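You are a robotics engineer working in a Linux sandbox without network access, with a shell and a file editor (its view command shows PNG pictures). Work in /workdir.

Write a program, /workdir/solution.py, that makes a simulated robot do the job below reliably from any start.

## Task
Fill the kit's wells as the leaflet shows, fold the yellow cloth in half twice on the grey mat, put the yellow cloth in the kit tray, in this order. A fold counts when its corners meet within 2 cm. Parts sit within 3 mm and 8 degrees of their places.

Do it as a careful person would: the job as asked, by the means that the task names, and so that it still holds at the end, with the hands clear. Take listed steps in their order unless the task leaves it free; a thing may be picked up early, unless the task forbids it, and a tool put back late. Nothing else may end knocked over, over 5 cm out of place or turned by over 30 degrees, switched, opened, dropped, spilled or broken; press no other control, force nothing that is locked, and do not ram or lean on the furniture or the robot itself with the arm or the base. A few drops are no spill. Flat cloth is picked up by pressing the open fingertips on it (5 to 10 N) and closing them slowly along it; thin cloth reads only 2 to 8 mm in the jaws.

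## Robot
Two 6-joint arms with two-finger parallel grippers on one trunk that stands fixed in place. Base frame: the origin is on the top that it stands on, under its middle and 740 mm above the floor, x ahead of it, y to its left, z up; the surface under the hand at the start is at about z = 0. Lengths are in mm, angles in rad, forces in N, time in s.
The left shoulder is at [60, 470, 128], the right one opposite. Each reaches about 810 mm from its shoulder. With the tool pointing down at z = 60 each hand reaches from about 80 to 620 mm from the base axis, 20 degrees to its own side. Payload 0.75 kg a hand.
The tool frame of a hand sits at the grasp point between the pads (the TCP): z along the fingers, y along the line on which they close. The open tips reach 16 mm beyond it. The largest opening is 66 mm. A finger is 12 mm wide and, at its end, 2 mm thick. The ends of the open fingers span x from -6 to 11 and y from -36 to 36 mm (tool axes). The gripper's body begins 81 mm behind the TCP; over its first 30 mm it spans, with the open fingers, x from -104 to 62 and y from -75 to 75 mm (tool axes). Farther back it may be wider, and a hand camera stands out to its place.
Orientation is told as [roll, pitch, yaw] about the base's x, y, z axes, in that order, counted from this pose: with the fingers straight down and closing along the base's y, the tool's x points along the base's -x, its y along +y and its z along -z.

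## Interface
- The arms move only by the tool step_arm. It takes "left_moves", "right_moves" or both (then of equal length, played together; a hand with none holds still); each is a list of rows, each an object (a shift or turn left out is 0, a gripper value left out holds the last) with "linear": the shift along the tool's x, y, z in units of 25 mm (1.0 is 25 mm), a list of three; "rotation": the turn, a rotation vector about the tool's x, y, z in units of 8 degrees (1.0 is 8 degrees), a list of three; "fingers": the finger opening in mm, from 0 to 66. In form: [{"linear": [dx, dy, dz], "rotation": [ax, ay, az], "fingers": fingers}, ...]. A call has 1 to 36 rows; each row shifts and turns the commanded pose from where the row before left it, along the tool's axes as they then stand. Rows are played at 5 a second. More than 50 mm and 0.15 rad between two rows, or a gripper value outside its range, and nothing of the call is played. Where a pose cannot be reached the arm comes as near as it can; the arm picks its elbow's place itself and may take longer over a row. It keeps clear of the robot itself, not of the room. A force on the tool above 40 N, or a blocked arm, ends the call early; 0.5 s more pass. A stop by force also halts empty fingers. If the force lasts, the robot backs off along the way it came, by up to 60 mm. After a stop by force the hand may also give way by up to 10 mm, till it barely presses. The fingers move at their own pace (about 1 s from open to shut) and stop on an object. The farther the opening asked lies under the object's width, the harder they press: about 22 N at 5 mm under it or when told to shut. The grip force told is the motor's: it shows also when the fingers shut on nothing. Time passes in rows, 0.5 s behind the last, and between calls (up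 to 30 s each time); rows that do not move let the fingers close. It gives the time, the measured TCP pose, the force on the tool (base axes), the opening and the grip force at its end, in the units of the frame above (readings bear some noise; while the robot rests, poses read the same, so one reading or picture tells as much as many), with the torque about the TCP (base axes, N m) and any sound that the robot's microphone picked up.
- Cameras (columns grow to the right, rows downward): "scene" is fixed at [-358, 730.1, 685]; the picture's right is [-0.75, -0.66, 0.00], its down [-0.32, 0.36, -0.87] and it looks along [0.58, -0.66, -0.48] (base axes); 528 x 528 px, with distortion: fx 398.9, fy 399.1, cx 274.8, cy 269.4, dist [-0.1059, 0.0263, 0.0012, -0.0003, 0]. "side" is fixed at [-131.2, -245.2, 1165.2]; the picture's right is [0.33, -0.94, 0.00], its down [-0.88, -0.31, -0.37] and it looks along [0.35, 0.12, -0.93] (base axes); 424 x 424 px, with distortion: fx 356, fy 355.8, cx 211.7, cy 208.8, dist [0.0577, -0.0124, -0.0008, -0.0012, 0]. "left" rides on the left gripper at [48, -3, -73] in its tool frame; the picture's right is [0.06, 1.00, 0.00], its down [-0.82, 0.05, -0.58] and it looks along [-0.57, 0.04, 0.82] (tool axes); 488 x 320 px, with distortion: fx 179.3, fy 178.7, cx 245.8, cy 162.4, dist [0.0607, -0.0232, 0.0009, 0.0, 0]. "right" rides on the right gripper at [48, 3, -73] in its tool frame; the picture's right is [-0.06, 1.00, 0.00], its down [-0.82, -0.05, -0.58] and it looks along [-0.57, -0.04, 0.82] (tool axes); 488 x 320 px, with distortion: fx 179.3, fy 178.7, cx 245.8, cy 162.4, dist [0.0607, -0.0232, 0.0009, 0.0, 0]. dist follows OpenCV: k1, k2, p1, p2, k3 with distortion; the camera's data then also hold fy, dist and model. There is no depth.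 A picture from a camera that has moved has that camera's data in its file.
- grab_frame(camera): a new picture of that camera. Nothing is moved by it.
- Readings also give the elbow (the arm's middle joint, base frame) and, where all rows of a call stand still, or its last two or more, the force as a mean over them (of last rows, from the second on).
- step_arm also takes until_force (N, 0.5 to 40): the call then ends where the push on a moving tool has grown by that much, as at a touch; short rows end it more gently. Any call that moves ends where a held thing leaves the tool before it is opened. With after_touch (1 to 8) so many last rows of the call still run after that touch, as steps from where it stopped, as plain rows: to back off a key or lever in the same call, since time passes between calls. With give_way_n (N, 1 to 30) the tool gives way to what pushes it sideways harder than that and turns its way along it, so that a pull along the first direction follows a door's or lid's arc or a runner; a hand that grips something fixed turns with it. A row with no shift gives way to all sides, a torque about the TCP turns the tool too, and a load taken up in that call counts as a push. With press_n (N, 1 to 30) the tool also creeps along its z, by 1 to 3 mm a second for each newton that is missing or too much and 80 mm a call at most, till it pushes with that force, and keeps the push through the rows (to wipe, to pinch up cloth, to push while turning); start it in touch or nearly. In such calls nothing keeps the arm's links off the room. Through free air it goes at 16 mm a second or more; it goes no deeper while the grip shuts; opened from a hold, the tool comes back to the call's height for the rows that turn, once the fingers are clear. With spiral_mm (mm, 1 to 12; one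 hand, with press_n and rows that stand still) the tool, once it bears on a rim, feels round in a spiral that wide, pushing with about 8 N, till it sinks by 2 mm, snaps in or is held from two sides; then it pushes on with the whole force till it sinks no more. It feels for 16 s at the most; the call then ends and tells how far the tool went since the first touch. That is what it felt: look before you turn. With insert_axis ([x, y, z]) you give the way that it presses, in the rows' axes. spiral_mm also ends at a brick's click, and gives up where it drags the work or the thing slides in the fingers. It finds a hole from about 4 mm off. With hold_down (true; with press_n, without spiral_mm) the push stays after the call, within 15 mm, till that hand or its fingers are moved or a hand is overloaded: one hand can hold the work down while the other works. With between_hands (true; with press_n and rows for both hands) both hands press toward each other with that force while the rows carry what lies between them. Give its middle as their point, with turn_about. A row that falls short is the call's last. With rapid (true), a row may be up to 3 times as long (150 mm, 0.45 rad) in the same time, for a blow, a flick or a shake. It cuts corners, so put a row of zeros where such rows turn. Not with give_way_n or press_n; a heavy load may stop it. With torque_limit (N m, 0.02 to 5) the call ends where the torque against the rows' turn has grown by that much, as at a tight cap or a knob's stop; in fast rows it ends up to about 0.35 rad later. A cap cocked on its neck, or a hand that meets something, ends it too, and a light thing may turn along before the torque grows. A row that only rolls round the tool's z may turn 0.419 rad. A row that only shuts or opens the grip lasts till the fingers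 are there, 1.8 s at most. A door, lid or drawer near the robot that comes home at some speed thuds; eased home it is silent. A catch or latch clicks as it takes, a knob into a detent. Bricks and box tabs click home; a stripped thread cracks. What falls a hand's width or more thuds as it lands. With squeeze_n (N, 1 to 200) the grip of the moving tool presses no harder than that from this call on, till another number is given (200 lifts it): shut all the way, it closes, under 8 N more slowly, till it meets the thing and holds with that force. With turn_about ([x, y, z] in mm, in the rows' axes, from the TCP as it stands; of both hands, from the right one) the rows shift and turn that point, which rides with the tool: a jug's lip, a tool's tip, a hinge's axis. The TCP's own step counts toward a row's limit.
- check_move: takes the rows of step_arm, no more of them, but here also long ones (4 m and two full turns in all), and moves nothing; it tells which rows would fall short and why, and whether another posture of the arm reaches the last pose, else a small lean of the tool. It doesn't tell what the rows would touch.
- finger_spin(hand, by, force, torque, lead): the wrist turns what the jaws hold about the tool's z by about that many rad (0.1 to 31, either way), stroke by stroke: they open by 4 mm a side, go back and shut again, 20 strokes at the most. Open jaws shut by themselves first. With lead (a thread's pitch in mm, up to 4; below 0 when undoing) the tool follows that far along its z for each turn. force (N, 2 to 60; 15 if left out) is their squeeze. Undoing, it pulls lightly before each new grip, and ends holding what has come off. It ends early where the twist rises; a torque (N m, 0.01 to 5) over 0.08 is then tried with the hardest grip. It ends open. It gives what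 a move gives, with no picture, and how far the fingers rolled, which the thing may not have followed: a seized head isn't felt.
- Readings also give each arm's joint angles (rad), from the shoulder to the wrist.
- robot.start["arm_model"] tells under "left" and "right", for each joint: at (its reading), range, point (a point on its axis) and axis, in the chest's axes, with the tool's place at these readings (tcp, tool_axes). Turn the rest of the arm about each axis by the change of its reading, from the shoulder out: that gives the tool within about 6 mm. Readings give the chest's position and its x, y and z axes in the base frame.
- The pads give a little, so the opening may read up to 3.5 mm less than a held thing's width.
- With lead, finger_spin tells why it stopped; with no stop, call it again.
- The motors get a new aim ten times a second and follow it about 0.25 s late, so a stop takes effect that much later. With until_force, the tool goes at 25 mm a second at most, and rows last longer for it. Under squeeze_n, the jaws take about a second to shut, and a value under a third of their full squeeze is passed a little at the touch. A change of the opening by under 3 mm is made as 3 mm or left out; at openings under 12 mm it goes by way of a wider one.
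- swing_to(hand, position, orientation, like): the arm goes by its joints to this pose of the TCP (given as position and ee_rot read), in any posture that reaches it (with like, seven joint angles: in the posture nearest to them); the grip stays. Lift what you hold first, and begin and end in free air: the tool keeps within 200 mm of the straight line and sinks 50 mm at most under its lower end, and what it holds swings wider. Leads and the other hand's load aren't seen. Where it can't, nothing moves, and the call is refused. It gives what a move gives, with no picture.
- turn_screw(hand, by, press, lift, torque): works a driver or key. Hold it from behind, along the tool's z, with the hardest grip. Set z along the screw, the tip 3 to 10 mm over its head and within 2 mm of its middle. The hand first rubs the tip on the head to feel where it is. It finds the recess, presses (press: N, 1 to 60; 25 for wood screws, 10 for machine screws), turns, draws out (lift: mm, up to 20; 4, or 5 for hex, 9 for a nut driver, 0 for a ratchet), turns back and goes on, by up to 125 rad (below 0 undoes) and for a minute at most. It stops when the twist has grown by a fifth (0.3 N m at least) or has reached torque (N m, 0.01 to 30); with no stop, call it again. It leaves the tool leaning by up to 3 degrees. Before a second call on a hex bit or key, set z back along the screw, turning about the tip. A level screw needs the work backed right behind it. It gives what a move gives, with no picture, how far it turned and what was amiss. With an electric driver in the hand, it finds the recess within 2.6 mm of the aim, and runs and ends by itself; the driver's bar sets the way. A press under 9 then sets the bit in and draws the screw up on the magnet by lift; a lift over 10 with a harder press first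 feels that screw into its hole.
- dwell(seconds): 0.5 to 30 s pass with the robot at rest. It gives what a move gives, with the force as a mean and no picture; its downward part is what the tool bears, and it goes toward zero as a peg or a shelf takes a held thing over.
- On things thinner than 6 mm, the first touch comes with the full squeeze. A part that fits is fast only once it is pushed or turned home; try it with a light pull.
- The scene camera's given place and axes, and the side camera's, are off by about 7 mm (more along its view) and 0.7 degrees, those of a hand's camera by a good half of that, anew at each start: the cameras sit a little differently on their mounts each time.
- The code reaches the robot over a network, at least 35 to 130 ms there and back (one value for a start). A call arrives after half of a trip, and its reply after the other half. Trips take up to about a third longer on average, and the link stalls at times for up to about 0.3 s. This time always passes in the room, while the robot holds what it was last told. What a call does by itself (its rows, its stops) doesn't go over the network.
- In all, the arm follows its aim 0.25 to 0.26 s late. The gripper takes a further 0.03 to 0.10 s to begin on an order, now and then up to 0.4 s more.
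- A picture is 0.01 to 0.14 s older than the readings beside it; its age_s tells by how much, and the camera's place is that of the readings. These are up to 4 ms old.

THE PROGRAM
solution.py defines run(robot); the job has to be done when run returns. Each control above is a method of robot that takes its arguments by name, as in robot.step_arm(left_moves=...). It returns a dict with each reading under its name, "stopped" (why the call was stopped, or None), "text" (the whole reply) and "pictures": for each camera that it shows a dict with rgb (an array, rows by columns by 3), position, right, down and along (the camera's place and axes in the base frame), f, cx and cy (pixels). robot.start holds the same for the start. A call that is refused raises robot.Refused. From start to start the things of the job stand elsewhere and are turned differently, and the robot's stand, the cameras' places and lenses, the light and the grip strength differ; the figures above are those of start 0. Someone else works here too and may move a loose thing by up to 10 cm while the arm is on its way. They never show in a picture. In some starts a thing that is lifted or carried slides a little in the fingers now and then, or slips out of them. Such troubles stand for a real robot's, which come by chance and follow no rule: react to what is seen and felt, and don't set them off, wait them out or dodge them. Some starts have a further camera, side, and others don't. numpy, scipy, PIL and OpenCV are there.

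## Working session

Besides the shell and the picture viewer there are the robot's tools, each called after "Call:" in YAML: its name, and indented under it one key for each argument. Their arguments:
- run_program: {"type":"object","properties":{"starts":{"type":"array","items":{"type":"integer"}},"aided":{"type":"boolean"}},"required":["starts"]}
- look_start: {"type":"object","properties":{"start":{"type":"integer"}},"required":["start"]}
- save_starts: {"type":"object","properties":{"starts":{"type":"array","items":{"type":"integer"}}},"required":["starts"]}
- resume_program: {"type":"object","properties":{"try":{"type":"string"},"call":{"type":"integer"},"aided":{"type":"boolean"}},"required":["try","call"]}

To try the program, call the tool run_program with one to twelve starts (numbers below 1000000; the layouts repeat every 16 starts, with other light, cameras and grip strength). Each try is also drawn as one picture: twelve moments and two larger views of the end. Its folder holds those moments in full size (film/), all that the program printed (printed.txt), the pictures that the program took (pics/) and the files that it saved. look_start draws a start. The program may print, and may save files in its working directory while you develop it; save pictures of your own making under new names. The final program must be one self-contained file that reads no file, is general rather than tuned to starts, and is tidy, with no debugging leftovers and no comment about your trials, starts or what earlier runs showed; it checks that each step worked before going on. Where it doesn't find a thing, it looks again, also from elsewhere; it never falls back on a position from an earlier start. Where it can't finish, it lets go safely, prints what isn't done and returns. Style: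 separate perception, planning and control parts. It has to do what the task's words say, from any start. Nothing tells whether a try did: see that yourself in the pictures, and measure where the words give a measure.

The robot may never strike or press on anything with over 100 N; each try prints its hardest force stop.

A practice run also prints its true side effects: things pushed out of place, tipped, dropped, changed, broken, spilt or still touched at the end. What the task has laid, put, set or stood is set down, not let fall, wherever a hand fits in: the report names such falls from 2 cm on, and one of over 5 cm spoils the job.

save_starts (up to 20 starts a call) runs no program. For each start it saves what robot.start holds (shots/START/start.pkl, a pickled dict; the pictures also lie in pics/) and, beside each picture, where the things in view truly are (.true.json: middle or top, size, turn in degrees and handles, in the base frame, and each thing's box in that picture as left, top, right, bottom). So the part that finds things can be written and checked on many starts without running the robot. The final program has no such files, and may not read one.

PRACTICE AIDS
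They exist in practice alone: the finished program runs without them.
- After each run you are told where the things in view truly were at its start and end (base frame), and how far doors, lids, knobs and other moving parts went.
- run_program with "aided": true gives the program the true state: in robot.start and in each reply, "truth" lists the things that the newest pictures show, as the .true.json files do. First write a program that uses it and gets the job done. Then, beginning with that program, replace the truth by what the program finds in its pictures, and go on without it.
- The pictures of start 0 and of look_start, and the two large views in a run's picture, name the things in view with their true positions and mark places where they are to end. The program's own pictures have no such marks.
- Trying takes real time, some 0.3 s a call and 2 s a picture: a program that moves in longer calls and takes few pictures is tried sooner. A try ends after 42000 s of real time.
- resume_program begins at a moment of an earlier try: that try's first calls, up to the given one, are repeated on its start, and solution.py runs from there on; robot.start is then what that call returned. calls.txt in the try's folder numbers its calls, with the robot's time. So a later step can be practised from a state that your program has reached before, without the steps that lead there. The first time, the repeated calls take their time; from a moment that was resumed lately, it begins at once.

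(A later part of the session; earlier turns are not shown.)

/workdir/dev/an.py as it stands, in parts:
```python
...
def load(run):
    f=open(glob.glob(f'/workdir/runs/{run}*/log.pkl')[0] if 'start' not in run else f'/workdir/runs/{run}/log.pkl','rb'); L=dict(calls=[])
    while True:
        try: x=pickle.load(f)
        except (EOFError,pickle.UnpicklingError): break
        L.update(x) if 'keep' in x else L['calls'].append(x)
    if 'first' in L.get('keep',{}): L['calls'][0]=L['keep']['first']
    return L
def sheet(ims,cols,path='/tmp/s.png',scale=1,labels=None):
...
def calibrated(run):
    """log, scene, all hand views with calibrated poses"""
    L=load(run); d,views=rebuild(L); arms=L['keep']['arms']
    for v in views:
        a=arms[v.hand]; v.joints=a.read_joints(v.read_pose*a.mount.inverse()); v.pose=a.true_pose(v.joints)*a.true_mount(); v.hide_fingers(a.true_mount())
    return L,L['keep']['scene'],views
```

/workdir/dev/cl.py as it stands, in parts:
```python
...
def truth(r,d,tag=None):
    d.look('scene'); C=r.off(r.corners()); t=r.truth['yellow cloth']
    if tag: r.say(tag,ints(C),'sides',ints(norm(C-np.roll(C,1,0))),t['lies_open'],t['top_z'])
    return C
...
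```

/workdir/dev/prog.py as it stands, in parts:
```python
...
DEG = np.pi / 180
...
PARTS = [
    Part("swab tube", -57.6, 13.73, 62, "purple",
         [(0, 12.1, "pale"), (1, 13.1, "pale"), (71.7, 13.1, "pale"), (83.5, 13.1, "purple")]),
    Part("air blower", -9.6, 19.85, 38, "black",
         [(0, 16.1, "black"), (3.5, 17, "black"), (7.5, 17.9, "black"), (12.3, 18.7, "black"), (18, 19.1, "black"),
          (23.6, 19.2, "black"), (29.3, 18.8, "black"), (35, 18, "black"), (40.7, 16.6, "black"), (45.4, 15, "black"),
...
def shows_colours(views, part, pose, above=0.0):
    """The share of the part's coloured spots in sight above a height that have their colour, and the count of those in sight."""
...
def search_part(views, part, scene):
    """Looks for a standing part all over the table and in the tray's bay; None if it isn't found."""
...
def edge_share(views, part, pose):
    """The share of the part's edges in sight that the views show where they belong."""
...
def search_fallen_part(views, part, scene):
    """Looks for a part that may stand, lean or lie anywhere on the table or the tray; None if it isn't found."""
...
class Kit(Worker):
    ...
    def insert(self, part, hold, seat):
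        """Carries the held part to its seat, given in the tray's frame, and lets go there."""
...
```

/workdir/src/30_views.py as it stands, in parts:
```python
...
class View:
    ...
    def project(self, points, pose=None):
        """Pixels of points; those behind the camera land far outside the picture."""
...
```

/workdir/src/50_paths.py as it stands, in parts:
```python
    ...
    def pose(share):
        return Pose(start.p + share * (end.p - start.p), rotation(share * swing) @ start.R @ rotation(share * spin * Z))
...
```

```bash
cd /workdir; cat dev/an.py | head -60; cat dev/replay.py | head -50
```

```text
import sys,pickle,glob
sys.path.insert(0,'/workdir/dev')
import numpy as np, cv2
from prog import *
import prog as P
np.set_printoptions(precision=1,suppress=True,linewidth=200)
def load(run):
    f=open(glob.glob(f'/workdir/runs/{run}*/log.pkl')[0] if 'start' not in run else f'/workdir/runs/{run}/log.pkl','rb'); L=dict(calls=[])
    while True:
        try: x=pickle.load(f)
        except (EOFError,pickle.UnpicklingError): break
        L.update(x) if 'keep' in x else L['calls'].append(x)
    if 'first' in L.get('keep',{}): L['calls'][0]=L['keep']['first']
    return L
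def sheet(ims,cols,path='/tmp/s.png',scale=1,labels=None):
    ims=[np.clip(i,0,255).astype(np.uint8) for i in ims]
    ims=[np.dstack([i]*3) if i.ndim==2 else i for i in ims]
    if scale!=1: ims=[cv2.resize(i,None,fx=scale,fy=scale,interpolation=cv2.INTER_CUBIC if scale>1 else cv2.INTER_AREA) for i in ims]
    h=max(i.shape[0] for i in ims); w=max(i.shape[1] for i in ims); rows=-(-len(ims)//cols)
    S=np.zeros((rows*h,cols*w,3),np.uint8)
    for k,i in enumerate(ims):
        i=i.copy()
        if labels: cv2.putText(i,str(labels[k]),(3,14),0,0.45,(255,0,255),1)
        S[k//cols*h:k//cols*h+i.shape[0],k%cols*w:k%cols*w+i.shape[1]]=i
    cv2.imwrite(path,S[...,::-1])
def dots(im,px,col=(255,0,0),s=1,r=1):
    for p in np.reshape(px,(-1,2)):
        if abs(p).max()<5000: cv2.circle(im,tuple(int(round(v*16)) for v in ((p+.5)*s-.5)),int(r*16),col,-1,cv2.LINE_AA,4)
def big(v,s): return cv2.resize(np.clip(v.rgb,0,255).astype(np.uint8),None,fx=s,fy=s,interpolation=cv2.INTER_CUBIC)
def grabs(L,cam=None):
    return [(i,c) for i,c in enumerate(L['calls']) if c['name']=='grab_frame' and (cam is None or c['kw']['camera']==cam)]
def rebuild(L,upto=None):
    """driver + hand views from a log"""
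    class R: start=L['calls'][0]['reply']
    d=Driver(R()); views=[]; mounts={'left':[],'right':[]}
    for i,c in enumerate(L['calls'][:upto]):
        if c['name']=='grab_frame':
            cam=c['kw']['camera']; v=View(c['reply']['pictures'][cam]); v.index=i; v.truth=c['truth']
            if cam in d.hands:
                h=d.hands[cam]; v.hand=cam; v.gap=h.gap; mounts[cam].append(h.read.inverse()*v.read_pose); views.append(v)
        elif 'left_position' in c['reply']: d.take(c['reply'])
    for n,a in d.arms.items():
        if mounts[n]: a.mount=Pose(np.mean([m.p for m in mounts[n]],0),Rotation.from_matrix([m.R for m in mounts[n]]).mean().as_matrix())
    for v in views: a=d.arms[v.hand]; v.joints=a.read_joints(v.read_pose*a.mount.inverse())
    return d,views
def calibrated(run):
    """log, scene, all hand views with calibrated poses"""
    L=load(run); d,views=rebuild(L); arms=L['keep']['arms']
    for v in views:
        a=arms[v.hand]; v.joints=a.read_joints(v.read_pose*a.mount.inverse()); v.pose=a.true_pose(v.joints)*a.true_mount(); v.hide_fingers(a.true_mount())
    return L,L['keep']['scene'],views
"""rebuilds what an unaided try saw from its pics: unaided(run) -> arms, scene, views (with .call, .time, .pic), looks"""
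import sys,json,os; sys.path.insert(0,'/workdir/dev')
from orth import *
def unaided(run):
    d=f'/workdir/runs/{run}'; n=int(run.split('start')[1]); start=pickle.load(open(f'/workdir/shots/{n}/start.pkl','rb'))
    calls=[l.split() for l in open(d+'/calls.txt')]; grabs=[(int(c[0]),float(c[1])) for c in calls if c[3]=='grab_frame']
    files=sorted((f for f in glob.glob(d+'/pics/*.png') if not f.split('/')[-1].startswith('000')),key=lambda f:int(f.split('/')[-1].split('_')[0]))
    assert len(files)==len(grabs),(len(files),len(grabs))
    class Lazy(View):
        def __init__(s,f):
            j=json.load(open(f[:-3]+'json')); j['rgb']=cv2.imread(f)[...,::-1]; View.__init__(s,j); s.rgb8=j['rgb']; del s.rgb
        def __getattr__(s,k):
            if k=='rgb': return s.rgb8.astype(np.float32)
            raise AttributeError(k)
    class R: pass
    R.start=start; dr=Driver(R()); views=[]
    for f,(c,t) in zip(files,grabs):
        v=Lazy(f); v.pic=f.split('/')[-1].split('_')[0]; v.hand=f[:-4].split('_')[-1]; v.gap=65.9; v.call=v.index=c; v.time=t
        if v.hand in dr.arms: views.append(v)
    if os.path.exists(d+'/cal.pkl'): arms,sc=pickle.load(open(d+'/cal.pkl','rb'))
    else:
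        arms=dr.arms
        for v in views[:16]: a=arms[v.hand]; v.joints=a.read_joints(v.read_pose*a.mount.inverse())
        sc=calibrate(arms,views[:16]); pickle.dump((arms,sc),open(d+'/cal.pkl','wb'))
    for v in views:
        a=arms[v.hand]; v.joints=a.read_joints(v.read_pose*a.mount.inverse()); v.pose=a.true_pose(v.joints)*a.true_mount(); v.tool=a.true_pose(v.joints); v.hide_fingers(a.true_mount()); v._colours={}
    looks=[]; cur=[]
    for v in views[16:]:
        high=v.pose.p[2]>283 and abs(abs(v.tool.facing)-np.pi/2)<.5
        if cur and (not high or v.hand!=cur[-1].hand or v.time-cur[-1].time>8):
            if len(cur)>=3: looks.append(cur)
            cur=[]
        if high: cur.append(v)
    if len(cur)>=3: looks.append(cur)
    return arms,sc,views,looks
def thumb(views,mid,half,cell):
    im=top(views,mid,half,cell).astype(float); y=(im[...,0]+im[...,1])/2-im[...,2]>50
    lo,hi=np.percentile(im[y][:,1],[1,99.5]) if y.any() else (0,255); g=np.clip((im[...,1]-lo)/(hi-lo),0,1)*215+40
    return np.where(y[...,None],g[...,None]*[1,1,.6],im*.5).astype(np.uint8).copy()
if __name__=='__main__':
    arms,sc,views,looks=unaided(sys.argv[1]); ims=[];labels=[]; out=[]
    for k,L in enumerate(looks):
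        spot=np.mean([v.pose.p for v in L],0); o=Outline(L,sc,at_height(spot,0),400,2); s,sk,st=o.shape()
        print(k,f'[{L[0].call} {L[0].time:.0f}s]',L[0].hand[0],len(L),np.round(o.centre[:2]).astype(int),round(o.area/900),np.round(s).astype(int),round(sk/DEG,1),round(st,1),[f for f in range(3) if o.has_form(f)])
        ims.append(thumb(L,at_height(o.centre,1),200,2.5)); labels.append(f'{k}'); out.append(o)
        for v in L: v._colours={}
    pickle.dump((ims,labels),open('/tmp/thumbs.pkl','wb')); sheet(ims,10,labels=labels)
```

```bash
cd /workdir; sed -i 's/abs(abs(v.tool.facing)-np.pi\/2)/abs(abs(wrap(bearing(v.tool.R[:,1])-np.pi\/2))-np.pi\/2)/' dev/replay.py; grep -n "facing" dev/*.py | grep -v prog.py | cut -c1-120; grep -H "again" runs/*/log.txt | cut -c1-130; ls runs | sed 's/_start.*//' | uniq -c | tr '\n' ' '; du -sh runs; df -h /workdir | tail -1
```

```text
runs/009_start13/log.txt:    self.find_again(part)
runs/009_start13/log.txt:  File "/workdir/dev/prog.py", line 1125, in find_again
runs/009_start2/log.txt:    self.find_again(part)
runs/009_start2/log.txt:  File "/workdir/dev/prog.py", line 1125, in find_again
runs/010_start0/log.txt:    self.find_again(part)
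runs/010_start0/log.txt:  File "/workdir/dev/prog.py", line 1128, in find_again
runs/010_start3/log.txt:    self.find_again(part)
runs/010_start3/log.txt:  File "/workdir/dev/prog.py", line 1128, in find_again
runs/010_start4/log.txt:    self.find_again(part)
runs/010_start4/log.txt:  File "/workdir/dev/prog.py", line 1128, in find_again
runs/010_start8/log.txt:    self.find_again(part)
runs/010_start8/log.txt:  File "/workdir/dev/prog.py", line 1128, in find_again
runs/011_start4/log.txt:[99 136s] again putty jar [ 332.2 -212.9    0. ]
runs/013_start16/log.txt:[99 147s] again putty jar [ 301.6 -364.9    0. ]
runs/018_start34/log.txt:[55 78s] again air blower [ 407.8 -405.     0. ]
runs/018_start34/log.txt:[63 89s] again air blower [ 406.3 -405.2    0. ]
runs/018_start34/log.txt:[71 99s] again air blower [ 406.3 -405.3    0. ]
runs/018_start34/log.txt:[79 109s] again air blower [ 406.1 -405.3    0. ]
runs/018_start34/log.txt:[87 119s] again air blower [ 406.2 -405.1    0. ]
runs/018_start34/log.txt:[95 129s] again air blower [ 406.3 -405.2    0. ]
runs/018_start36/log.txt:[108 148s] again putty jar [ 311.5 -209.2    0. ]
runs/018_start39/log.txt:[60 81s] again air blower [333.1 -80.6   0. ]
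runs/024_start44/log.txt:[36 56s] again swab tube [384.6  10.2   0. ]
runs/024_start51/log.txt:[110 154s] again putty jar [ 372.  -335.4    0. ]
runs/024_start53/log.txt:[52 73s] again air blower [ 310.6 -442.7    0. ]
runs/025_start60/log.txt:[36 53s] again swab tube [379.4  13.5   0. ]
runs/032_start66/log.txt:[100 147s] again putty jar [ 335.  -288.5    0. ]
runs/032_start66/log.txt:[113 164s] again putty jar [ 294.5 -220.1    0. ]
runs/033_start75/log.txt:[99 137s] again putty jar [ 355.4 -103.2    0. ]
runs/034_start90/log.txt:[95 134s] again putty jar [ 399.5 -142.7    0. ]
runs/034_start93/log.txt:[55 82s] again air blower [ 301.3 -371.3    0. ]
runs/034_start93/log.txt:[63 94s] again air blower [ 275.  -371.4    0. ]
runs/034_start93/log.txt:[71 105s] again air blower [ 283.6 -377.9    0. ]
runs/034_start93/log.txt:[79 115s] again air blower [ 285.8 -378.8    0. ]
runs/034_start93/log.txt:[87 126s] again air blower [ 286.1 -379.     0. ]
runs/034_start93/log.txt:[95 136s] again air blower [ 285.9 -379.     0. ]
runs/034_start94/log.txt:[60 89s] again air blower [ 328.4 -299.4    0. ]
runs/035_start106/log.txt:[102 144s] again putty jar [ 307.5 -188.7    0. ]
runs/036_start108/log.txt:[62 103s] again air blower [322.1 -51.1   0. ]
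runs/036_start108/log.txt:[196 284s] again putty jar [ 390.7 -393.     0. ]
runs/036_start109/log.txt:[64 99s] again air blower [ 366.9 -374.8    0. ]
runs/036_start111/log.txt:[81 117s] again dust brush [ 307.3 -104.6    0. ]
runs/036_start112/log.txt:[76 117s] again dust brush [280.1 -16.2   0. ]
runs/036_start114/log.txt:[102 145s] again spray bottle [ 504.7 -365.6    0. ]
runs/036_start115/log.txt:[102 135s] again spray bottle [ 311.1 -345.7    0. ]
runs/036_start117/log.txt:[119 160s] again putty jar [ 297.8 -242.2    0. ]
runs/037_start121/log.txt:[53 75s] again air blower [ 355.7 -299.5    0. ]
runs/037_start125/log.txt:[57 75s] again air blower [ 352.6 -383.7    0. ]
runs/038_start131/log.txt:[58 80s] again air blower [ 309.2 -242.9    0. ]
runs/038_start133/log.txt:[108 147s] again putty jar [ 288.1 -226.2    0. ]
runs/038_start133/log.txt:[124 174s] again putty jar [ 282.8 -223.4    0. ]
runs/039_start140/log.txt:[114 163s] again putty jar [ 380.4 -336.5    0. ]
runs/039_start140/log.txt:[125 177s] again putty jar [ 458.3 -383.5    0. ]
runs/039_start146/log.txt:[108 144s] again putty jar [ 333.4 -260.9    0. ]
runs/039_start149/log.txt:[102 136s] again putty jar [ 281.9 -214.5    0. ]
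runs/040_start154/log.txt:[104 135s] again putty jar [ 371.6 -160.2    0. ]
runs/040_start154/log.txt:[120 157s] again putty jar [ 311.1 -173.3    0. ]
runs/041_start172/log.txt:[38 57s] again swab tube [377.3  15.9   0. ]
runs/041_start173/log.txt:[105 137s] again putty jar [ 362.4 -231.7    0. ]
      1 003       6 004       3 005       2 006       5 007       1 008       4 009       6 010       8 011      12 012       9 013       1 014       1 015       1 016       1 017      12 018      12 019       1 020       1 021       1 022       1 023      12 024       9 025       1 026       1 027       1 028       1 029       1 030       1 031       9 032      11 033      11 034      11 035      11 036      11 037      11 038      11 039      12 040      12 041      12 042      12 043      12 044      12 045       1 047       1 048       1 049       1 050       1 051       1 052       1 053       1 054       1 055       1 056       1 057       1 058 18G	runs
/dev/vda        252G   22G   60G  27% /
```

```bash
cd /workdir; cat > /tmp/ag.py <<'EOF'
import sys; sys.path.insert(0,'/workdir/dev')
from an import *
import re,time,subprocess
lines=subprocess.getoutput('grep -H "again" /workdir/runs/03[2-9]*/log.txt /workdir/runs/04*/log.txt').splitlines()
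runs={}
for l in lines:
    m=re.match(r'.*/runs/(\w+)/log.txt:\[(\d+) \d+s\] again ([a-z ]+) \[',l)
    if m: runs.setdefault(m[1],[]).append((int(m[2]),m[3]))
F=[]; P.LOG=lambda *a: a[0]=='fits' and F.append(a[1])
for run in list(runs)[int(sys.argv[1])::2]:
    try: L,sc,views=calibrated(run)
    except Exception as e: print(run,e); continue
    off=L['keep']['off']; sc.parts={}
    for n,name in runs[run][:2]:
        part=[p for p in PARTS if p.name==name][0]; V=[v for v in views if v.index<=n][-2:]; t=time.time(); pose=search_fallen_part(V,part,sc); T=V[-1].truth[name]
        print(run,n,name,'truth',off(T['centre']).round(),T.get('tilt'),'found',pose and ((pose(part.height/2*Z)-off(T['centre'])).round(1),round(pose.tilt/DEG)),[(f[0],f[2]) for f in F[-1]],round(time.time()-t,1),flush=True)
    del L,views
EOF
(python3 /tmp/ag.py 0 > /tmp/a.txt & python3 /tmp/ag.py 1 > /tmp/b.txt; wait); cat /tmp/a.txt /tmp/b.txt | sed 's/np.float64//g; s/array//'
```

```text
032_start66 100 putty jar truth [ 336. -289.   23.] 0 found (([-0.2,  0.2, -0.6]), 0) [((0.75), 1), ((0.74), 1), ((0.74), 1), ((0.68), 11)] 5.1
032_start66 113 putty jar truth [ 295. -220.   23.] 0 found (([ 0.3, -0.1, -0.6]), 0) [((0.71), 1), ((0.7), 0), ((0.62), 13), ((0.6), 14)] 4.7
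034_start90 95 putty jar truth [ 399. -143.   23.] 0 found (([1.4, 6.3, 7.3]), 34) [((0.7), 34), ((0.69), 34), ((0.65), 33), ((0.52), 27)] 4.9
034_start94 60 air blower truth [ 328. -300.   49.] 0 found (([ 0.3, -0.2, -0.4]), 0) [((0.55), 0), ((0.55), 0), ((0.55), 0), ((0.55), 0)] 19.5
036_start108 62 air blower truth [321. -51.  49.] 0 found (([ 1.6,  1. , -0.4]), 0) [((0.5), 3), ((0.5), 3), ((0.49), 3), ((0.49), 3)] 10.8
036_start108 196 putty jar truth [ 391. -393.   23.] 0 found (([ 5.2,  0.3, -0.7]), 0) [((0.69), 9), ((0.65), 10), ((0.64), 11), ((0.63), 11)] 4.8
036_start111 81 dust brush truth [ 308. -103.   35.] 0 found None [] 0.2
036_start114 102 spray bottle truth [ 505. -366.   51.] 0 found (([-0.7, -0.3, -1.3]), 0) [((0.82), 0), ((0.82), 0), ((0.82), 0), ((0.82), 0)] 4.7
036_start117 119 putty jar truth [ 298. -243.   23.] 0 found (([2. , 4.1, 3.7]), 14) [((0.65), 14), ((0.64), 13), ((0.63), 12), ((0.63), 13)] 4.8
037_start125 57 air blower truth [ 354. -383.   49.] 0 found (([-0.7, -0.6, -0.4]), 0) [((0.63), 0), ((0.63), 0), ((0.62), 0), ((0.62), 0)] 5.3
038_start133 108 putty jar truth [ 282. -220.   23.] 0 found None [((0.34), 11), ((0.33), 11), ((0.33), 1), ((0.32), 10)] 10.0
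038_start133 124 putty jar truth [ 283. -224.   23.] 0 found (([ 0.4,  0.5, -0.6]), 0) [((0.7), 0), ((0.64), 13), ((0.63), 11), ((0.62), 12)] 4.8
039_start146 108 putty jar truth [ 334. -261.   23.] 0 found (([ 2.6, -0. ,  3.3]), 12) [((0.69), 12), ((0.69), 3), ((0.68), 10), ((0.68), 10)] 4.2
040_start154 104 putty jar truth [ 372. -161.   23.] 0 found (([1.6, 4.5, 3.4]), 13) [((0.59), 13), ((0.57), 15), ((0.53), 18), ((0.51), 18)] 4.8
040_start154 120 putty jar truth [ 311. -172.   23.] 0 found (([5.2, 3. , 5. ]), 19) [((0.57), 19), ((0.54), 20), ((0.53), 20), ((0.52), 20)] 5.4
041_start173 105 putty jar truth [ 363. -232.   23.] 0 found (([2.6, 4.9, 7.3]), 35) [((0.62), 35), ((0.57), 18), ((0.54), 37), ((0.54), 17)] 5.5
033_start75 99 putty jar truth [ 355. -104.   23.] 0 found (([ 1. , -0.2, -0.7]), 0) [((0.58), 1), ((0.57), 28), ((0.56), 20), ((0.54), 17)] 4.2
034_start93 55 air blower truth [ 271. -367.   16.] 97 found None [((0.38), 95), ((0.37), 95), ((0.26), 47), ((0.23), 50)] 10.2
034_start93 63 air blower truth [ 271. -367.   16.] 97 found (([-1.5, -1.5,  0.3]), 97) [((0.59), 97), ((0.59), 97), ((0.58), 97), ((0.29), 58)] 5.7
035_start106 102 putty jar truth [ 308. -188.   23.] 0 found (([2.8, 3.4, 4.2]), 16) [((0.62), 16), ((0.62), 16), ((0.6), 16), ((0.59), 16)] 4.3
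036_start109 64 air blower truth [ 367. -374.   49.] 0 found (([ 0.1, -0.2, -0.4]), 0) [((0.61), 0), ((0.61), 0), ((0.6), 0), ((0.59), 0)] 5.6
036_start112 76 dust brush truth [281. -15.  35.] 0 found None [] 0.2
036_start115 102 spray bottle truth [ 311. -345.   51.] 0 found (([-0.3, -0.4, -1.2]), 0) [((0.81), 0), ((0.81), 0), ((0.81), 0), ((0.81), 0)] 4.8
037_start121 53 air blower truth [ 356. -300.   49.] 0 found (([-0.5,  0.3, -0.4]), 0) [((0.67), 0), ((0.67), 0), ((0.65), 0), ((0.51), 3)] 5.7
038_start131 58 air blower truth [ 309. -242.   49.] 0 found (([ 1. ,  0.1, -0.4]), 0) [((0.55), 3), ((0.53), 3), ((0.53), 3), ((0.52), 3)] 10.8
039_start140 114 putty jar truth [ 381. -336.   23.] 0 found (([-0.2, -0.3, -0.6]), 0) [((0.72), 1), ((0.68), 12), ((0.64), 14), ((0.62), 14)] 4.8
039_start140 125 putty jar truth [ 458. -383.   23.] 0 found (([ 5. , -0.8,  6.9]), 30) [((0.71), 30), ((0.7), 32), ((0.68), 30), ((0.66), 29)] 4.9
039_start149 102 putty jar truth [ 282. -215.   23.] 0 found (([2.3, 4.6, 4.2]), 16) [((0.68), 16), ((0.68), 16), ((0.68), 15), ((0.67), 16)] 5.0
041_start172 38 swab tube truth [378.  16.  42.] 0 found (([-0.5,  0.3, -0.2]), 0) [((0.66), 0), ((0.65), 2), ((0.57), 3), ((0.54), 18)] 5.1
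```

```bash
cd /workdir; cat > /tmp/mk.py <<'EOF'
import sys; sys.path.insert(0,'/workdir/dev')
from an import *
import re,time,subprocess
lines=subprocess.getoutput('grep -H "again" /workdir/runs/01[8-9]*/log.txt /workdir/runs/02*/log.txt /workdir/runs/03*/log.txt /workdir/runs/04*/log.txt').splitlines()
runs={}
for l in lines:
    m=re.match(r'.*/runs/(\w+)/log.txt:\[(\d+) \d+s\] again ([a-z ]+) \[',l)
    if m: runs.setdefault(m[1],[]).append((int(m[2]),m[3]))
out=[]
for run in runs:
    try: L,sc,views=calibrated(run); off=L['keep']['off']
    except Exception as e: print(run,e); continue
    sc.parts={}; sc.seated=[]
    for n,name in runs[run][:6]:
        V=[v for v in views if v.index<=n]; k=1
        while k<len(V) and V[-k-1].pose.p[2]>255 and V[-k].index-V[-k-1].index<4 and k<12: k+=1
        V=V[-k:]; T=V[-1].truth[name]; print(run,n,name,k,off(T['centre']).round(),T.get('tilt'),[v.pose.p.round() for v in V[-2:]])
        out.append((run,n,name,sc,V,off(T['centre']),T.get('tilt')))
pickle.dump(out,open('/tmp/again.pkl','wb'))
EOF
python3 /tmp/mk.py | sed 's/array//g'; ls -la /tmp/again.pkl; sed -n '/^def likeness(/,$p' src/30_views.py; sed -n '/^def track/,/^def /p' src/30_views.py
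```

```text
018_start34 55 air blower 2 [ 440. -402.   16.] 97 [([ 252., -381.,  296.]), ([ 267., -459.,  295.])]
018_start34 63 air blower 2 [ 440. -402.   16.] 97 [([ 344., -374.,  296.]), ([ 356., -453.,  296.])]
018_start34 71 air blower 2 [ 440. -402.   16.] 97 [([ 342., -375.,  296.]), ([ 354., -453.,  296.])]
018_start34 79 air blower 2 [ 440. -402.   16.] 97 [([ 343., -375.,  295.]), ([ 354., -453.,  295.])]
018_start34 87 air blower 2 [ 440. -402.   16.] 97 [([ 342., -375.,  296.]), ([ 354., -453.,  296.])]
018_start34 95 air blower 2 [ 440. -402.   16.] 97 [([ 342., -375.,  295.]), ([ 354., -453.,  295.])]
018_start36 108 putty jar 2 [ 312. -209.   23.] 0 [([ 216., -209.,  302.]), ([ 280., -262.,  302.])]
018_start39 60 air blower 2 [334. -80.  49.] 0 [([ 244., -150.,  292.]), ([ 304., -192.,  293.])]
024_start44 [Errno 2] No such file or directory: '/workdir/runs/024_start44/log.pkl'
024_start51 110 putty jar 2 [ 372. -335.   23.] 0 [([ 270., -293.,  290.]), ([ 309., -371.,  290.])]
024_start53 [Errno 2] No such file or directory: '/workdir/runs/024_start53/log.pkl'
025_start60 36 swab tube 2 [380.  14.  42.] 0 [([208., -43., 275.]), ([ 356., -137.,  278.])]
032_start66 100 putty jar 2 [ 336. -289.   23.] 0 [([ 254., -230.,  286.]), ([ 302., -295.,  286.])]
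032_start66 113 putty jar 2 [ 295. -220.   23.] 0 [([ 194., -208.,  286.]), ([ 255., -262.,  286.])]
033_start75 99 putty jar 2 [ 355. -104.   23.] 0 [([ 274., -166.,  287.]), ([ 329., -224.,  286.])]
034_start90 95 putty jar 2 [ 399. -143.   23.] 0 [([ 309., -214.,  301.]), ([ 354., -281.,  301.])]
034_start93 55 air blower 2 [ 271. -367.   16.] 97 [([ 296., -349.,  293.]), ([ 317., -431.,  292.])]
034_start93 63 air blower 2 [ 271. -367.   16.] 97 [([ 229., -351.,  292.]), ([ 257., -433.,  293.])]
034_start93 71 air blower 2 [ 271. -367.   16.] 97 [([ 202., -354.,  292.]), ([ 233., -434.,  293.])]
034_start93 79 air blower 2 [ 271. -367.   16.] 97 [([ 211., -358.,  292.]), ([ 240., -439.,  292.])]
034_start93 87 air blower 2 [ 271. -367.   16.] 97 [([ 213., -358.,  292.]), ([ 241., -440.,  292.])]
034_start93 95 air blower 2 [ 271. -367.   16.] 97 [([ 213., -358.,  291.]), ([ 241., -440.,  291.])]
034_start94 60 air blower 2 [ 328. -300.   49.] 0 [([ 189., -268.,  299.]), ([ 252., -333.,  298.])]
035_start106 102 putty jar 2 [ 308. -188.   23.] 0 [([ 209., -212.,  293.]), ([ 279., -262.,  293.])]
036_start108 62 air blower 2 [321. -51.  49.] 0 [([252., -77., 295.]), ([ 326., -125.,  297.])]
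036_start108 196 putty jar 2 [ 391. -393.   23.] 0 [([ 320., -369.,  300.]), ([ 339., -455.,  300.])]
036_start109 64 air blower 2 [ 367. -374.   49.] 0 [([ 298., -350.,  285.]), ([ 320., -434.,  286.])]
036_start111 81 dust brush 2 [ 308. -103.   35.] 0 [([ 244., -127.,  293.]), ([ 310., -171.,  293.])]
036_start112 76 dust brush 2 [281. -15.  35.] 0 [([221., -45., 286.]), ([291., -82., 285.])]
036_start114 102 spray bottle 2 [ 505. -366.   51.] 0 [([ 444., -343.,  292.]), ([ 461., -414.,  291.])]
036_start115 102 spray bottle 2 [ 311. -345.   51.] 0 [([ 236., -332.,  304.]), ([ 269., -411.,  304.])]
036_start117 119 putty jar 2 [ 298. -243.   23.] 0 [([ 226., -249.,  289.]), ([ 282., -310.,  290.])]
037_start121 53 air blower 2 [ 356. -300.   49.] 0 [([ 291., -289.,  282.]), ([ 324., -355.,  281.])]
037_start125 57 air blower 2 [ 354. -383.   49.] 0 [([ 301., -345.,  290.]), ([ 317., -427.,  290.])]
038_start131 58 air blower 2 [ 309. -242.   49.] 0 [([ 200., -236.,  300.]), ([ 258., -294.,  300.])]
038_start133 108 putty jar 2 [ 282. -220.   23.] 0 [([ 224., -247.,  305.]), ([ 278., -315.,  305.])]
038_start133 124 putty jar 2 [ 283. -224.   23.] 0 [([ 208., -231.,  299.]), ([ 265., -294.,  299.])]
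039_start140 114 putty jar 2 [ 381. -336.   23.] 0 [([ 299., -283.,  284.]), ([ 333., -351.,  283.])]
039_start140 125 putty jar 2 [ 458. -383.   23.] 0 [([ 315., -317.,  282.]), ([ 341., -392.,  283.])]
039_start146 108 putty jar 2 [ 334. -261.   23.] 0 [([ 251., -226.,  291.]), ([ 299., -288.,  291.])]
039_start149 102 putty jar 2 [ 282. -215.   23.] 0 [([ 225., -251.,  300.]), ([ 281., -315.,  300.])]
040_start154 104 putty jar 2 [ 372. -161.   23.] 0 [([ 308., -213.,  294.]), ([ 357., -282.,  293.])]
040_start154 120 putty jar 2 [ 311. -172.   23.] 0 [([ 185., -198.,  287.]), ([ 253., -247.,  288.])]
041_start172 38 swab tube 4 [378.  16.  42.] 0 [([249., -87., 289.]), ([ 319., -131.,  290.])]
041_start173 105 putty jar 2 [ 363. -232.   23.] 0 [([ 264., -301.,  295.]), ([ 298., -374.,  295.])]
-rw-r--r-- 1 agent agent 178900529 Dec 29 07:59 /tmp/again.pkl
def likeness(view, template, place):
    """How well a view agrees with a template, a list of (colour, points), for each of many places.

    place maps the template's points to an array of places by points by 3.
    """
    total = 0
    for colour, points in template:
        values, seen = view.lookup(view.colour(colour), view.project(place(points)))
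        total = total + (values * seen).sum(-1)
    return total


def likeness_on_table(views, template, places):
    """The same summed over views, for places given as rows of x, y and yaw."""
    forward = heading(places[:, 2])[:, None]
    left, origin = np.cross(Z, forward), (places * [1, 1, 0])[:, None]
    spread = {id(p): origin + p[:, :1] * forward + p[:, 1:2] * left + p[:, 2:] * Z for _, p in template}
    return sum((likeness(view, template, lambda points: spread[id(points)]) for view in views), np.zeros(len(places)))


def search_table(views, template, xs, ys, yaws, tries=1):
    """The best place of a template: on a grid, then on a finer grid round each of the best few."""
    places, results = grid(xs, ys, yaws), []
    steps = np.array([axis[1] - axis[0] for axis in (xs, ys, yaws)])
    coarse = likeness_on_table(views, template, places)
    for _ in range(tries):
        best = places[coarse.argmax()]
        coarse[(abs(places - best) < 1.5 * steps).all(1)] = -np.inf
        near = best + steps * grid(*[np.linspace(-1, 1, 9)] * 3)
        scores = likeness_on_table(views, template, near)
        results.append((scores.max(), near[scores >= scores.max() - 0.02 * abs(scores.max())].mean(0)))
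    return placed(*max(results, key=lambda result: result[0])[1])


@dataclass
class Edge:
    """Points on an edge of a thing, each with the edge's direction and a direction out of the thing."""
    points: np.ndarray
    along: np.ndarray
    outward: np.ndarray

    @staticmethod
    def line(start, end, outward, count):
        points = np.linspace(start, end, count)
        return Edge(points, np.tile(unit(points[-1] - points[0]), (count, 1)), np.tile(outward, (count, 1)))

    @staticmethod
    def circle(centre, radius, angles):
        outward = heading(angles)
        return Edge(centre + radius * outward, np.cross(Z, outward), outward)

    @staticmethod
    def joined(edges):
        return Edge(*(np.concatenate([getattr(e, name) for e in edges]) for name in ("points", "along", "outward")))


@dataclass
class Sighting:
    """Where a view shows the points of an edge; only the offset across the edge is known."""
    points: np.ndarray
    pixels: np.ndarray
    across: np.ndarray

    def misses(self, view, camera):
        """Offsets in pixels, were the camera at this pose in the edge's own frame."""
        return ((view.project(self.points, camera) - self.pixels) * self.across).sum(1)

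    @staticmethod
    def joined(sightings):
        return Sighting(*(np.concatenate([getattr(s, name) for s in sightings]) for name in ("points", "pixels", "across")))


def sight(view, camera, edge, image, reach, least_step, use_hidden=False):
    """Finds, within reach pixels of each point of an edge, where the image falls most steeply outward.

    In an image with several channels any change of colour counts.
    """
    pixels = view.project(edge.points, camera)
    seen = view.lookup(view.hidden, pixels)[1] | use_hidden
    edge, pixels = Edge(edge.points[seen], edge.along[seen], edge.outward[seen]), pixels[seen]
    along = unit(view.project(edge.points + 0.1 * edge.along, camera) - pixels)
    across = along[:, ::-1] * [-1, 1]
    across *= np.sign(((view.project(edge.points + 0.1 * edge.outward, camera) - pixels) * across).sum(1))[:, None]
    offsets = np.arange(-reach - 0.75, reach + 0.76, 0.25)
    spots = (pixels[:, None, None] + offsets[:, None, None] * across[:, None, None]
             + np.array([-1, 0, 1])[:, None] * along[:, None, None])
    profile = np.stack([map_coordinates(channel, [spots[..., 1], spots[..., 0]], order=1, mode="nearest").mean(2)
                        for channel in np.moveaxis(np.atleast_3d(image), -1, 0)], -1)
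    step, offsets = profile[:, :-6] - profile[:, 6:], offsets[3:-3]
    step = step[..., 0] if image.ndim == 2 else norm(step)
    peak, height = step.argmax(1), step.max(1)
    weight = np.maximum(step - height[:, None] / 2, 0) * (abs(offsets - offsets[peak, None]) < 1.6) + 1e-9
    found = pixels + across * (weight @ offsets / weight.sum(1))[:, None]
    good = (height > least_step) & (peak > 0) & (peak < len(offsets) - 1) & (view.lookup(view.hidden, found)[1] | use_hidden)
    return Sighting(edge.points[good], found[good], across[good])


def track(views, sighter, place, spread, reaches):
    """Fits a thing's pose, place(unknowns), to its edges; gives it and the count of edge points that agree."""
    def misses(x):
        frame = place(x).inverse()
        return np.concatenate([seen.misses(view, frame * view.pose) for view, seen in zip(views, found)])

    x = np.zeros(len(spread))
    for reach in reaches:
        found = [sighter(view, place(x).inverse() * view.pose, reach) for view in views]
        x = robust_fit(misses, x, 0, np.array(spread, float), reach / 6, rounds=3)
    return place(x), int((abs(misses(x)) < 0.7).sum())


def on_table(pose):
    """The ways in which a thing can move on the table: along x, along y and in yaw."""
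    return lambda x: pose.nudged(np.array([x[0], x[1], 0, 0, 0, x[2]]))
def track(views, sighter, place, spread, reaches):
    """Fits a thing's pose, place(unknowns), to its edges; gives it and the count of edge points that agree."""
    def misses(x):
        frame = place(x).inverse()
        return np.concatenate([seen.misses(view, frame * view.pose) for view, seen in zip(views, found)])

    x = np.zeros(len(spread))
    for reach in reaches:
        found = [sighter(view, place(x).inverse() * view.pose, reach) for view in views]
        x = robust_fit(misses, x, 0, np.array(spread, float), reach / 6, rounds=3)
    return place(x), int((abs(misses(x)) < 0.7).sum())


def on_table(pose):
```

```bash
cd /workdir; cat > /tmp/ag2.py <<'EOF'
import sys; sys.path.insert(0,'/workdir/dev')
from an import *
import time
ims=[];labels=[]
for run,n,name,sc,V,c,tilt in pickle.load(open('/tmp/again.pkl','rb')):
    part=[p for p in PARTS if p.name==name][0]
    for v in V: v._colours={}
    pose=search_part(V,part,sc)
    print(run,n,name,tilt,pose and ((pose(part.height/2*Z)-c).round(1),round(edge_share(V,part,pose),2),round(shows_colours(V,part,pose)[0],2)))
    if run in('036_start111','038_start133','034_start90','034_start93') and n in(81,108,95,55):
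        for v in V:
            u=v.project(c).astype(int); im=cv2.copyMakeBorder(np.clip(v.rgb,0,255).astype(np.uint8),50,50,50,50,0); u=np.clip(u,0,[487,319]); ims.append(im[u[1]:u[1]+100,u[0]:u[0]+100]); labels.append(run[4:]+str(n))
    for v in V: v._colours={}
sheet(ims,4,scale=3,labels=labels)
EOF
python3 /tmp/ag2.py | sed 's/array//g;s/np.float64//g'; sed -n '1,95p' src/30_views.py
```

```text
018_start34 55 air blower 97 (([-31.7,  -3.3,  32.6]), (0.25), (0.91))
018_start34 63 air blower 97 (([-33.2,  -3.6,  32.6]), (0.22), (0.97))
018_start34 71 air blower 97 (([-33.3,  -3.6,  32.6]), (0.21), (0.98))
018_start34 79 air blower 97 (([-33.5,  -3.7,  32.6]), (0.25), (0.94))
018_start34 87 air blower 97 (([-33.3,  -3.4,  32.6]), (0.23), (0.98))
018_start34 95 air blower 97 (([-33.2,  -3.6,  32.6]), (0.22), (0.96))
018_start36 108 putty jar 0 (([-0.1, -0. , -0.6]), (0.65), (1.0))
018_start39 60 air blower 0 (([-0.9, -0.5, -0.4]), (0.56), (1.0))
024_start51 110 putty jar 0 (([-0.1, -0.5, -0.6]), (0.71), (1.0))
025_start60 36 swab tube 0 (([-1. , -0.9, -0.2]), (0.71), (0.97))
032_start66 100 putty jar 0 (([-0.7,  0.1, -0.6]), (0.72), (1.0))
032_start66 113 putty jar 0 (([-0.2, -0.1, -0.6]), (0.7), (1.0))
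033_start75 99 putty jar 0 (([ 0.3,  0.4, -0.6]), (0.67), (0.92))
034_start90 95 putty jar 0 (([-0. ,  0.2, -0.6]), (0.66), (0.88))
034_start93 55 air blower 97 (([30.6, -4.4, 32.6]), (0.14), (0.86))
034_start93 63 air blower 97 (([ 4.4, -4.5, 32.6]), (0.13), (0.88))
034_start93 71 air blower 97 (([ 12.9, -11. ,  32.6]), (0.16), (0.89))
034_start93 79 air blower 97 (([ 15.1, -11.9,  32.6]), (0.19), (0.89))
034_start93 87 air blower 97 (([ 15.4, -12.1,  32.6]), (0.18), (0.9))
034_start93 95 air blower 97 (([ 15.3, -12.1,  32.6]), (0.15), (0.88))
034_start94 60 air blower 0 (([ 0.2,  0.2, -0.4]), (0.51), (0.99))
035_start106 102 putty jar 0 (([-0.6, -0.4, -0.6]), (0.67), (1.0))
036_start108 62 air blower 0 (([ 0.7,  0. , -0.4]), (0.55), (0.95))
036_start108 196 putty jar 0 (([-0.1,  0.1, -0.6]), (0.76), (1.0))
036_start109 64 air blower 0 (([ 0.1, -0.5, -0.4]), (0.62), (0.97))
036_start111 81 dust brush 0 (([-0.3, -1.1, -0.5]), (0.59), (1.0))
036_start112 76 dust brush 0 (([-0.7, -1.6, -0.5]), (0.55), (1.0))
036_start114 102 spray bottle 0 (([-0.8, -0.1, -1.2]), (0.82), (1.0))
036_start115 102 spray bottle 0 (([-0.2, -0.4, -1.2]), (0.81), (1.0))
036_start117 119 putty jar 0 (([-0.7,  0.5, -0.6]), (0.72), (1.0))
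037_start121 53 air blower 0 (([-0.7,  0.3, -0.4]), (0.67), (0.99))
037_start125 57 air blower 0 (([-1. , -0.8, -0.4]), (0.64), (0.99))
038_start131 58 air blower 0 (([ 0.1, -0.4, -0.4]), (0.53), (0.96))
038_start133 108 putty jar 0 (([ 6.4, -6.5, -0.6]), (0.18), (0.67))
038_start133 124 putty jar 0 (([ 0.2,  0.3, -0.6]), (0.7), (1.0))
039_start140 114 putty jar 0 (([-0.8, -0.5, -0.6]), (0.72), (1.0))
039_start140 125 putty jar 0 (([ 0.1, -0.6, -0.6]), (0.75), (0.83))
039_start146 108 putty jar 0 (([-0.3, -0. , -0.6]), (0.73), (1.0))
039_start149 102 putty jar 0 (([-0.1,  0.6, -0.6]), (0.59), (1.0))
040_start154 104 putty jar 0 (([-0.5,  0.4, -0.6]), (0.64), (0.92))
040_start154 120 putty jar 0 (([ 0. , -1. , -0.6]), (0.68), (1.0))
041_start172 38 swab tube 0 (([-0.5,  0.1, -0.2]), (0.72), (0.97))
041_start173 105 putty jar 0 (([-0.5,  0.1, -0.6]), (0.68), (0.89))


# ======================================================================================
# Perception: pictures
# ======================================================================================

class View:
    """A picture with its lens and the best known pose of its camera."""

    def __init__(self, picture):
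        self.rgb = np.asarray(picture["rgb"], np.float32)
        self.focal = np.array([picture["f"], picture.get("fy", picture["f"])], float)
        self.centre = np.array([picture["cx"], picture["cy"]], float)
        self.distortion = np.array(picture.get("dist", np.zeros(5)), float)
        axes = Rotation.from_matrix(np.array([picture["right"], picture["down"], picture["along"]]).T)
        self.pose = self.read_pose = Pose(picture["position"], axes.as_matrix())
        self.hidden = np.zeros(self.rgb.shape[:2], np.uint8)
        self.hand = self.joints = self.gap = None
        self._colours = {}

    def project(self, points, pose=None):
        """Pixels of points; those behind the camera land far outside the picture."""
        local = (pose or self.pose).inverse()(points)
        depth = np.maximum(local[..., 2], 1e-3)
        x, y = local[..., 0] / depth, local[..., 1] / depth
        k1, k2, p1, p2, k3 = self.distortion
        bx, by = np.clip(x, -2, 2), np.clip(y, -2, 2)
        r2 = np.minimum(x * x + y * y, 3.2)
        gain = 1 + r2 * (k1 + r2 * (k2 + r2 * k3))
        return self.centre + self.focal * np.stack([x * gain + 2 * p1 * bx * by + p2 * (r2 + 2 * bx * bx),
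                                                    y * gain + p1 * (r2 + 2 * by * by) + 2 * p2 * bx * by], -1)

    def hide(self, points, pose=None, border=3):
        """Marks the outline of a convex thing as hiding what lies behind it."""
        pixels = np.clip(self.project(points, pose), -3000, 3000).astype(np.int32)
        hull = cv2.convexHull(pixels)
        cv2.fillConvexPoly(self.hidden, hull, 1)
        cv2.polylines(self.hidden, [hull], True, 1, 2 * border)

    def hide_small(self, points, radius):
        """Marks balls of this radius round the points as hiding what lies behind them."""
        depths = self.pose.inverse()(points)[:, 2]
        for pixel, depth in zip(self.project(points[depths > 30]), depths[depths > 30]):
            cv2.circle(self.hidden, tuple(np.clip(pixel, -999, 999).astype(int).tolist()), int(self.focal[0] * radius / depth) + 1, 1, -1)

    def hide_fingers(self, mount, border=3, least_x=-np.inf):
        """Starts the hidden area anew with the hand's fingers, as far as they lie beyond least_x."""
        self.hidden = np.zeros_like(self.hidden)
        for side, piece in itertools.product((1, -1), np.maximum(FINGER_PIECES, [least_x, -np.inf, -np.inf])):
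            self.hide((piece + self.gap / 2 * Y) * [1, side, 1], mount, border)

    def lookup(self, image, pixels):
        """The image's values at these pixels, and whether each is in the picture and not hidden."""
        height, width = self.hidden.shape
        u, v = np.rint(np.clip(pixels[..., 0], 0, width - 1)).astype(int), np.rint(np.clip(pixels[..., 1], 0, height - 1)).astype(int)
        seen = (u > 0) & (u < width - 1) & (v > 0) & (v < height - 1) & (self.hidden[v, u] == 0)
        return image[v, u], seen

    @property
    def balanced(self):
        """The picture with its colour cast and brightness taken out, the grey mat being 1."""
        if "balanced" not in self._colours:
            colours, seen = self.lookup(self.rgb, self.project(grid(range(0, 440, 15), range(-500, 380, 15), [0])))
            grey = seen & (np.ptp(colours, axis=1) < 0.25 * colours.max(1)) & (colours.mean(1) > 70)
            samples = colours[grey & (colours.max(1) < 248)], colours[grey]
            mat = next((np.median(sample, 0) for sample in samples if len(sample) > 20), np.array([135, 135, 145]))
            self._colours["balanced"] = (self.rgb / mat).astype(np.float32)
        return self._colours["balanced"]

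    @property
    def yellowness(self):
        """About 1 on the cloth and 0 on the mat, and in proportion where the two blend."""
        r, g, b = np.moveaxis(self.balanced, -1, 0)
        light = cv2.GaussianBlur((r + g + b) / 3, (0, 0), 1.5) + 0.1
        return cv2.GaussianBlur((g - b - 2 * np.maximum(r - g - 0.35 * light, 0) - 2 * np.maximum(g - r - 0.1 * light, 0)) / light, (0, 0), 0.5)

    def colour(self, name):
        """A map from -1 to 1 of how much each pixel is of the named colour; "not blue" and such work too."""
        if name.startswith("not "):
            return -self.colour(name[4:])
        if name not in self._colours:
            r, g, b = np.moveaxis(cv2.GaussianBlur(self.balanced, (0, 0), 0.7), -1, 0)
            light = (r + g + b) / 3
            tests = COLOURS[name](r / (light + 0.1), g / (light + 0.1), b / (light + 0.1), light)
            self._colours[name] = np.clip(np.min(tests, 0) / 0.08, -1, 1).astype(np.float32)
        return self._colours[name]


# Each colour is a list of tests that must be positive, on the shares of r, g and b and on the lightness.
COLOURS = {
    "blue": lambda r, g, b, light: [b - r - 0.33, g - r - 0.08, b - g, light - 0.3],
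    "wood": lambda r, g, b, light: [r - b - 0.22, 0.7 - (r - b), light - 0.75],
    "mat": lambda r, g, b, light: [0.16 - abs(r - b), 0.16 - abs(g - b), light - 0.62, 1.28 - light],
    "white": lambda r, g, b, light: [0.3 - abs(r - b), light - 1.28],
    "dark": lambda r, g, b, light: [0.3 - abs(r - b), 0.58 - light],
```

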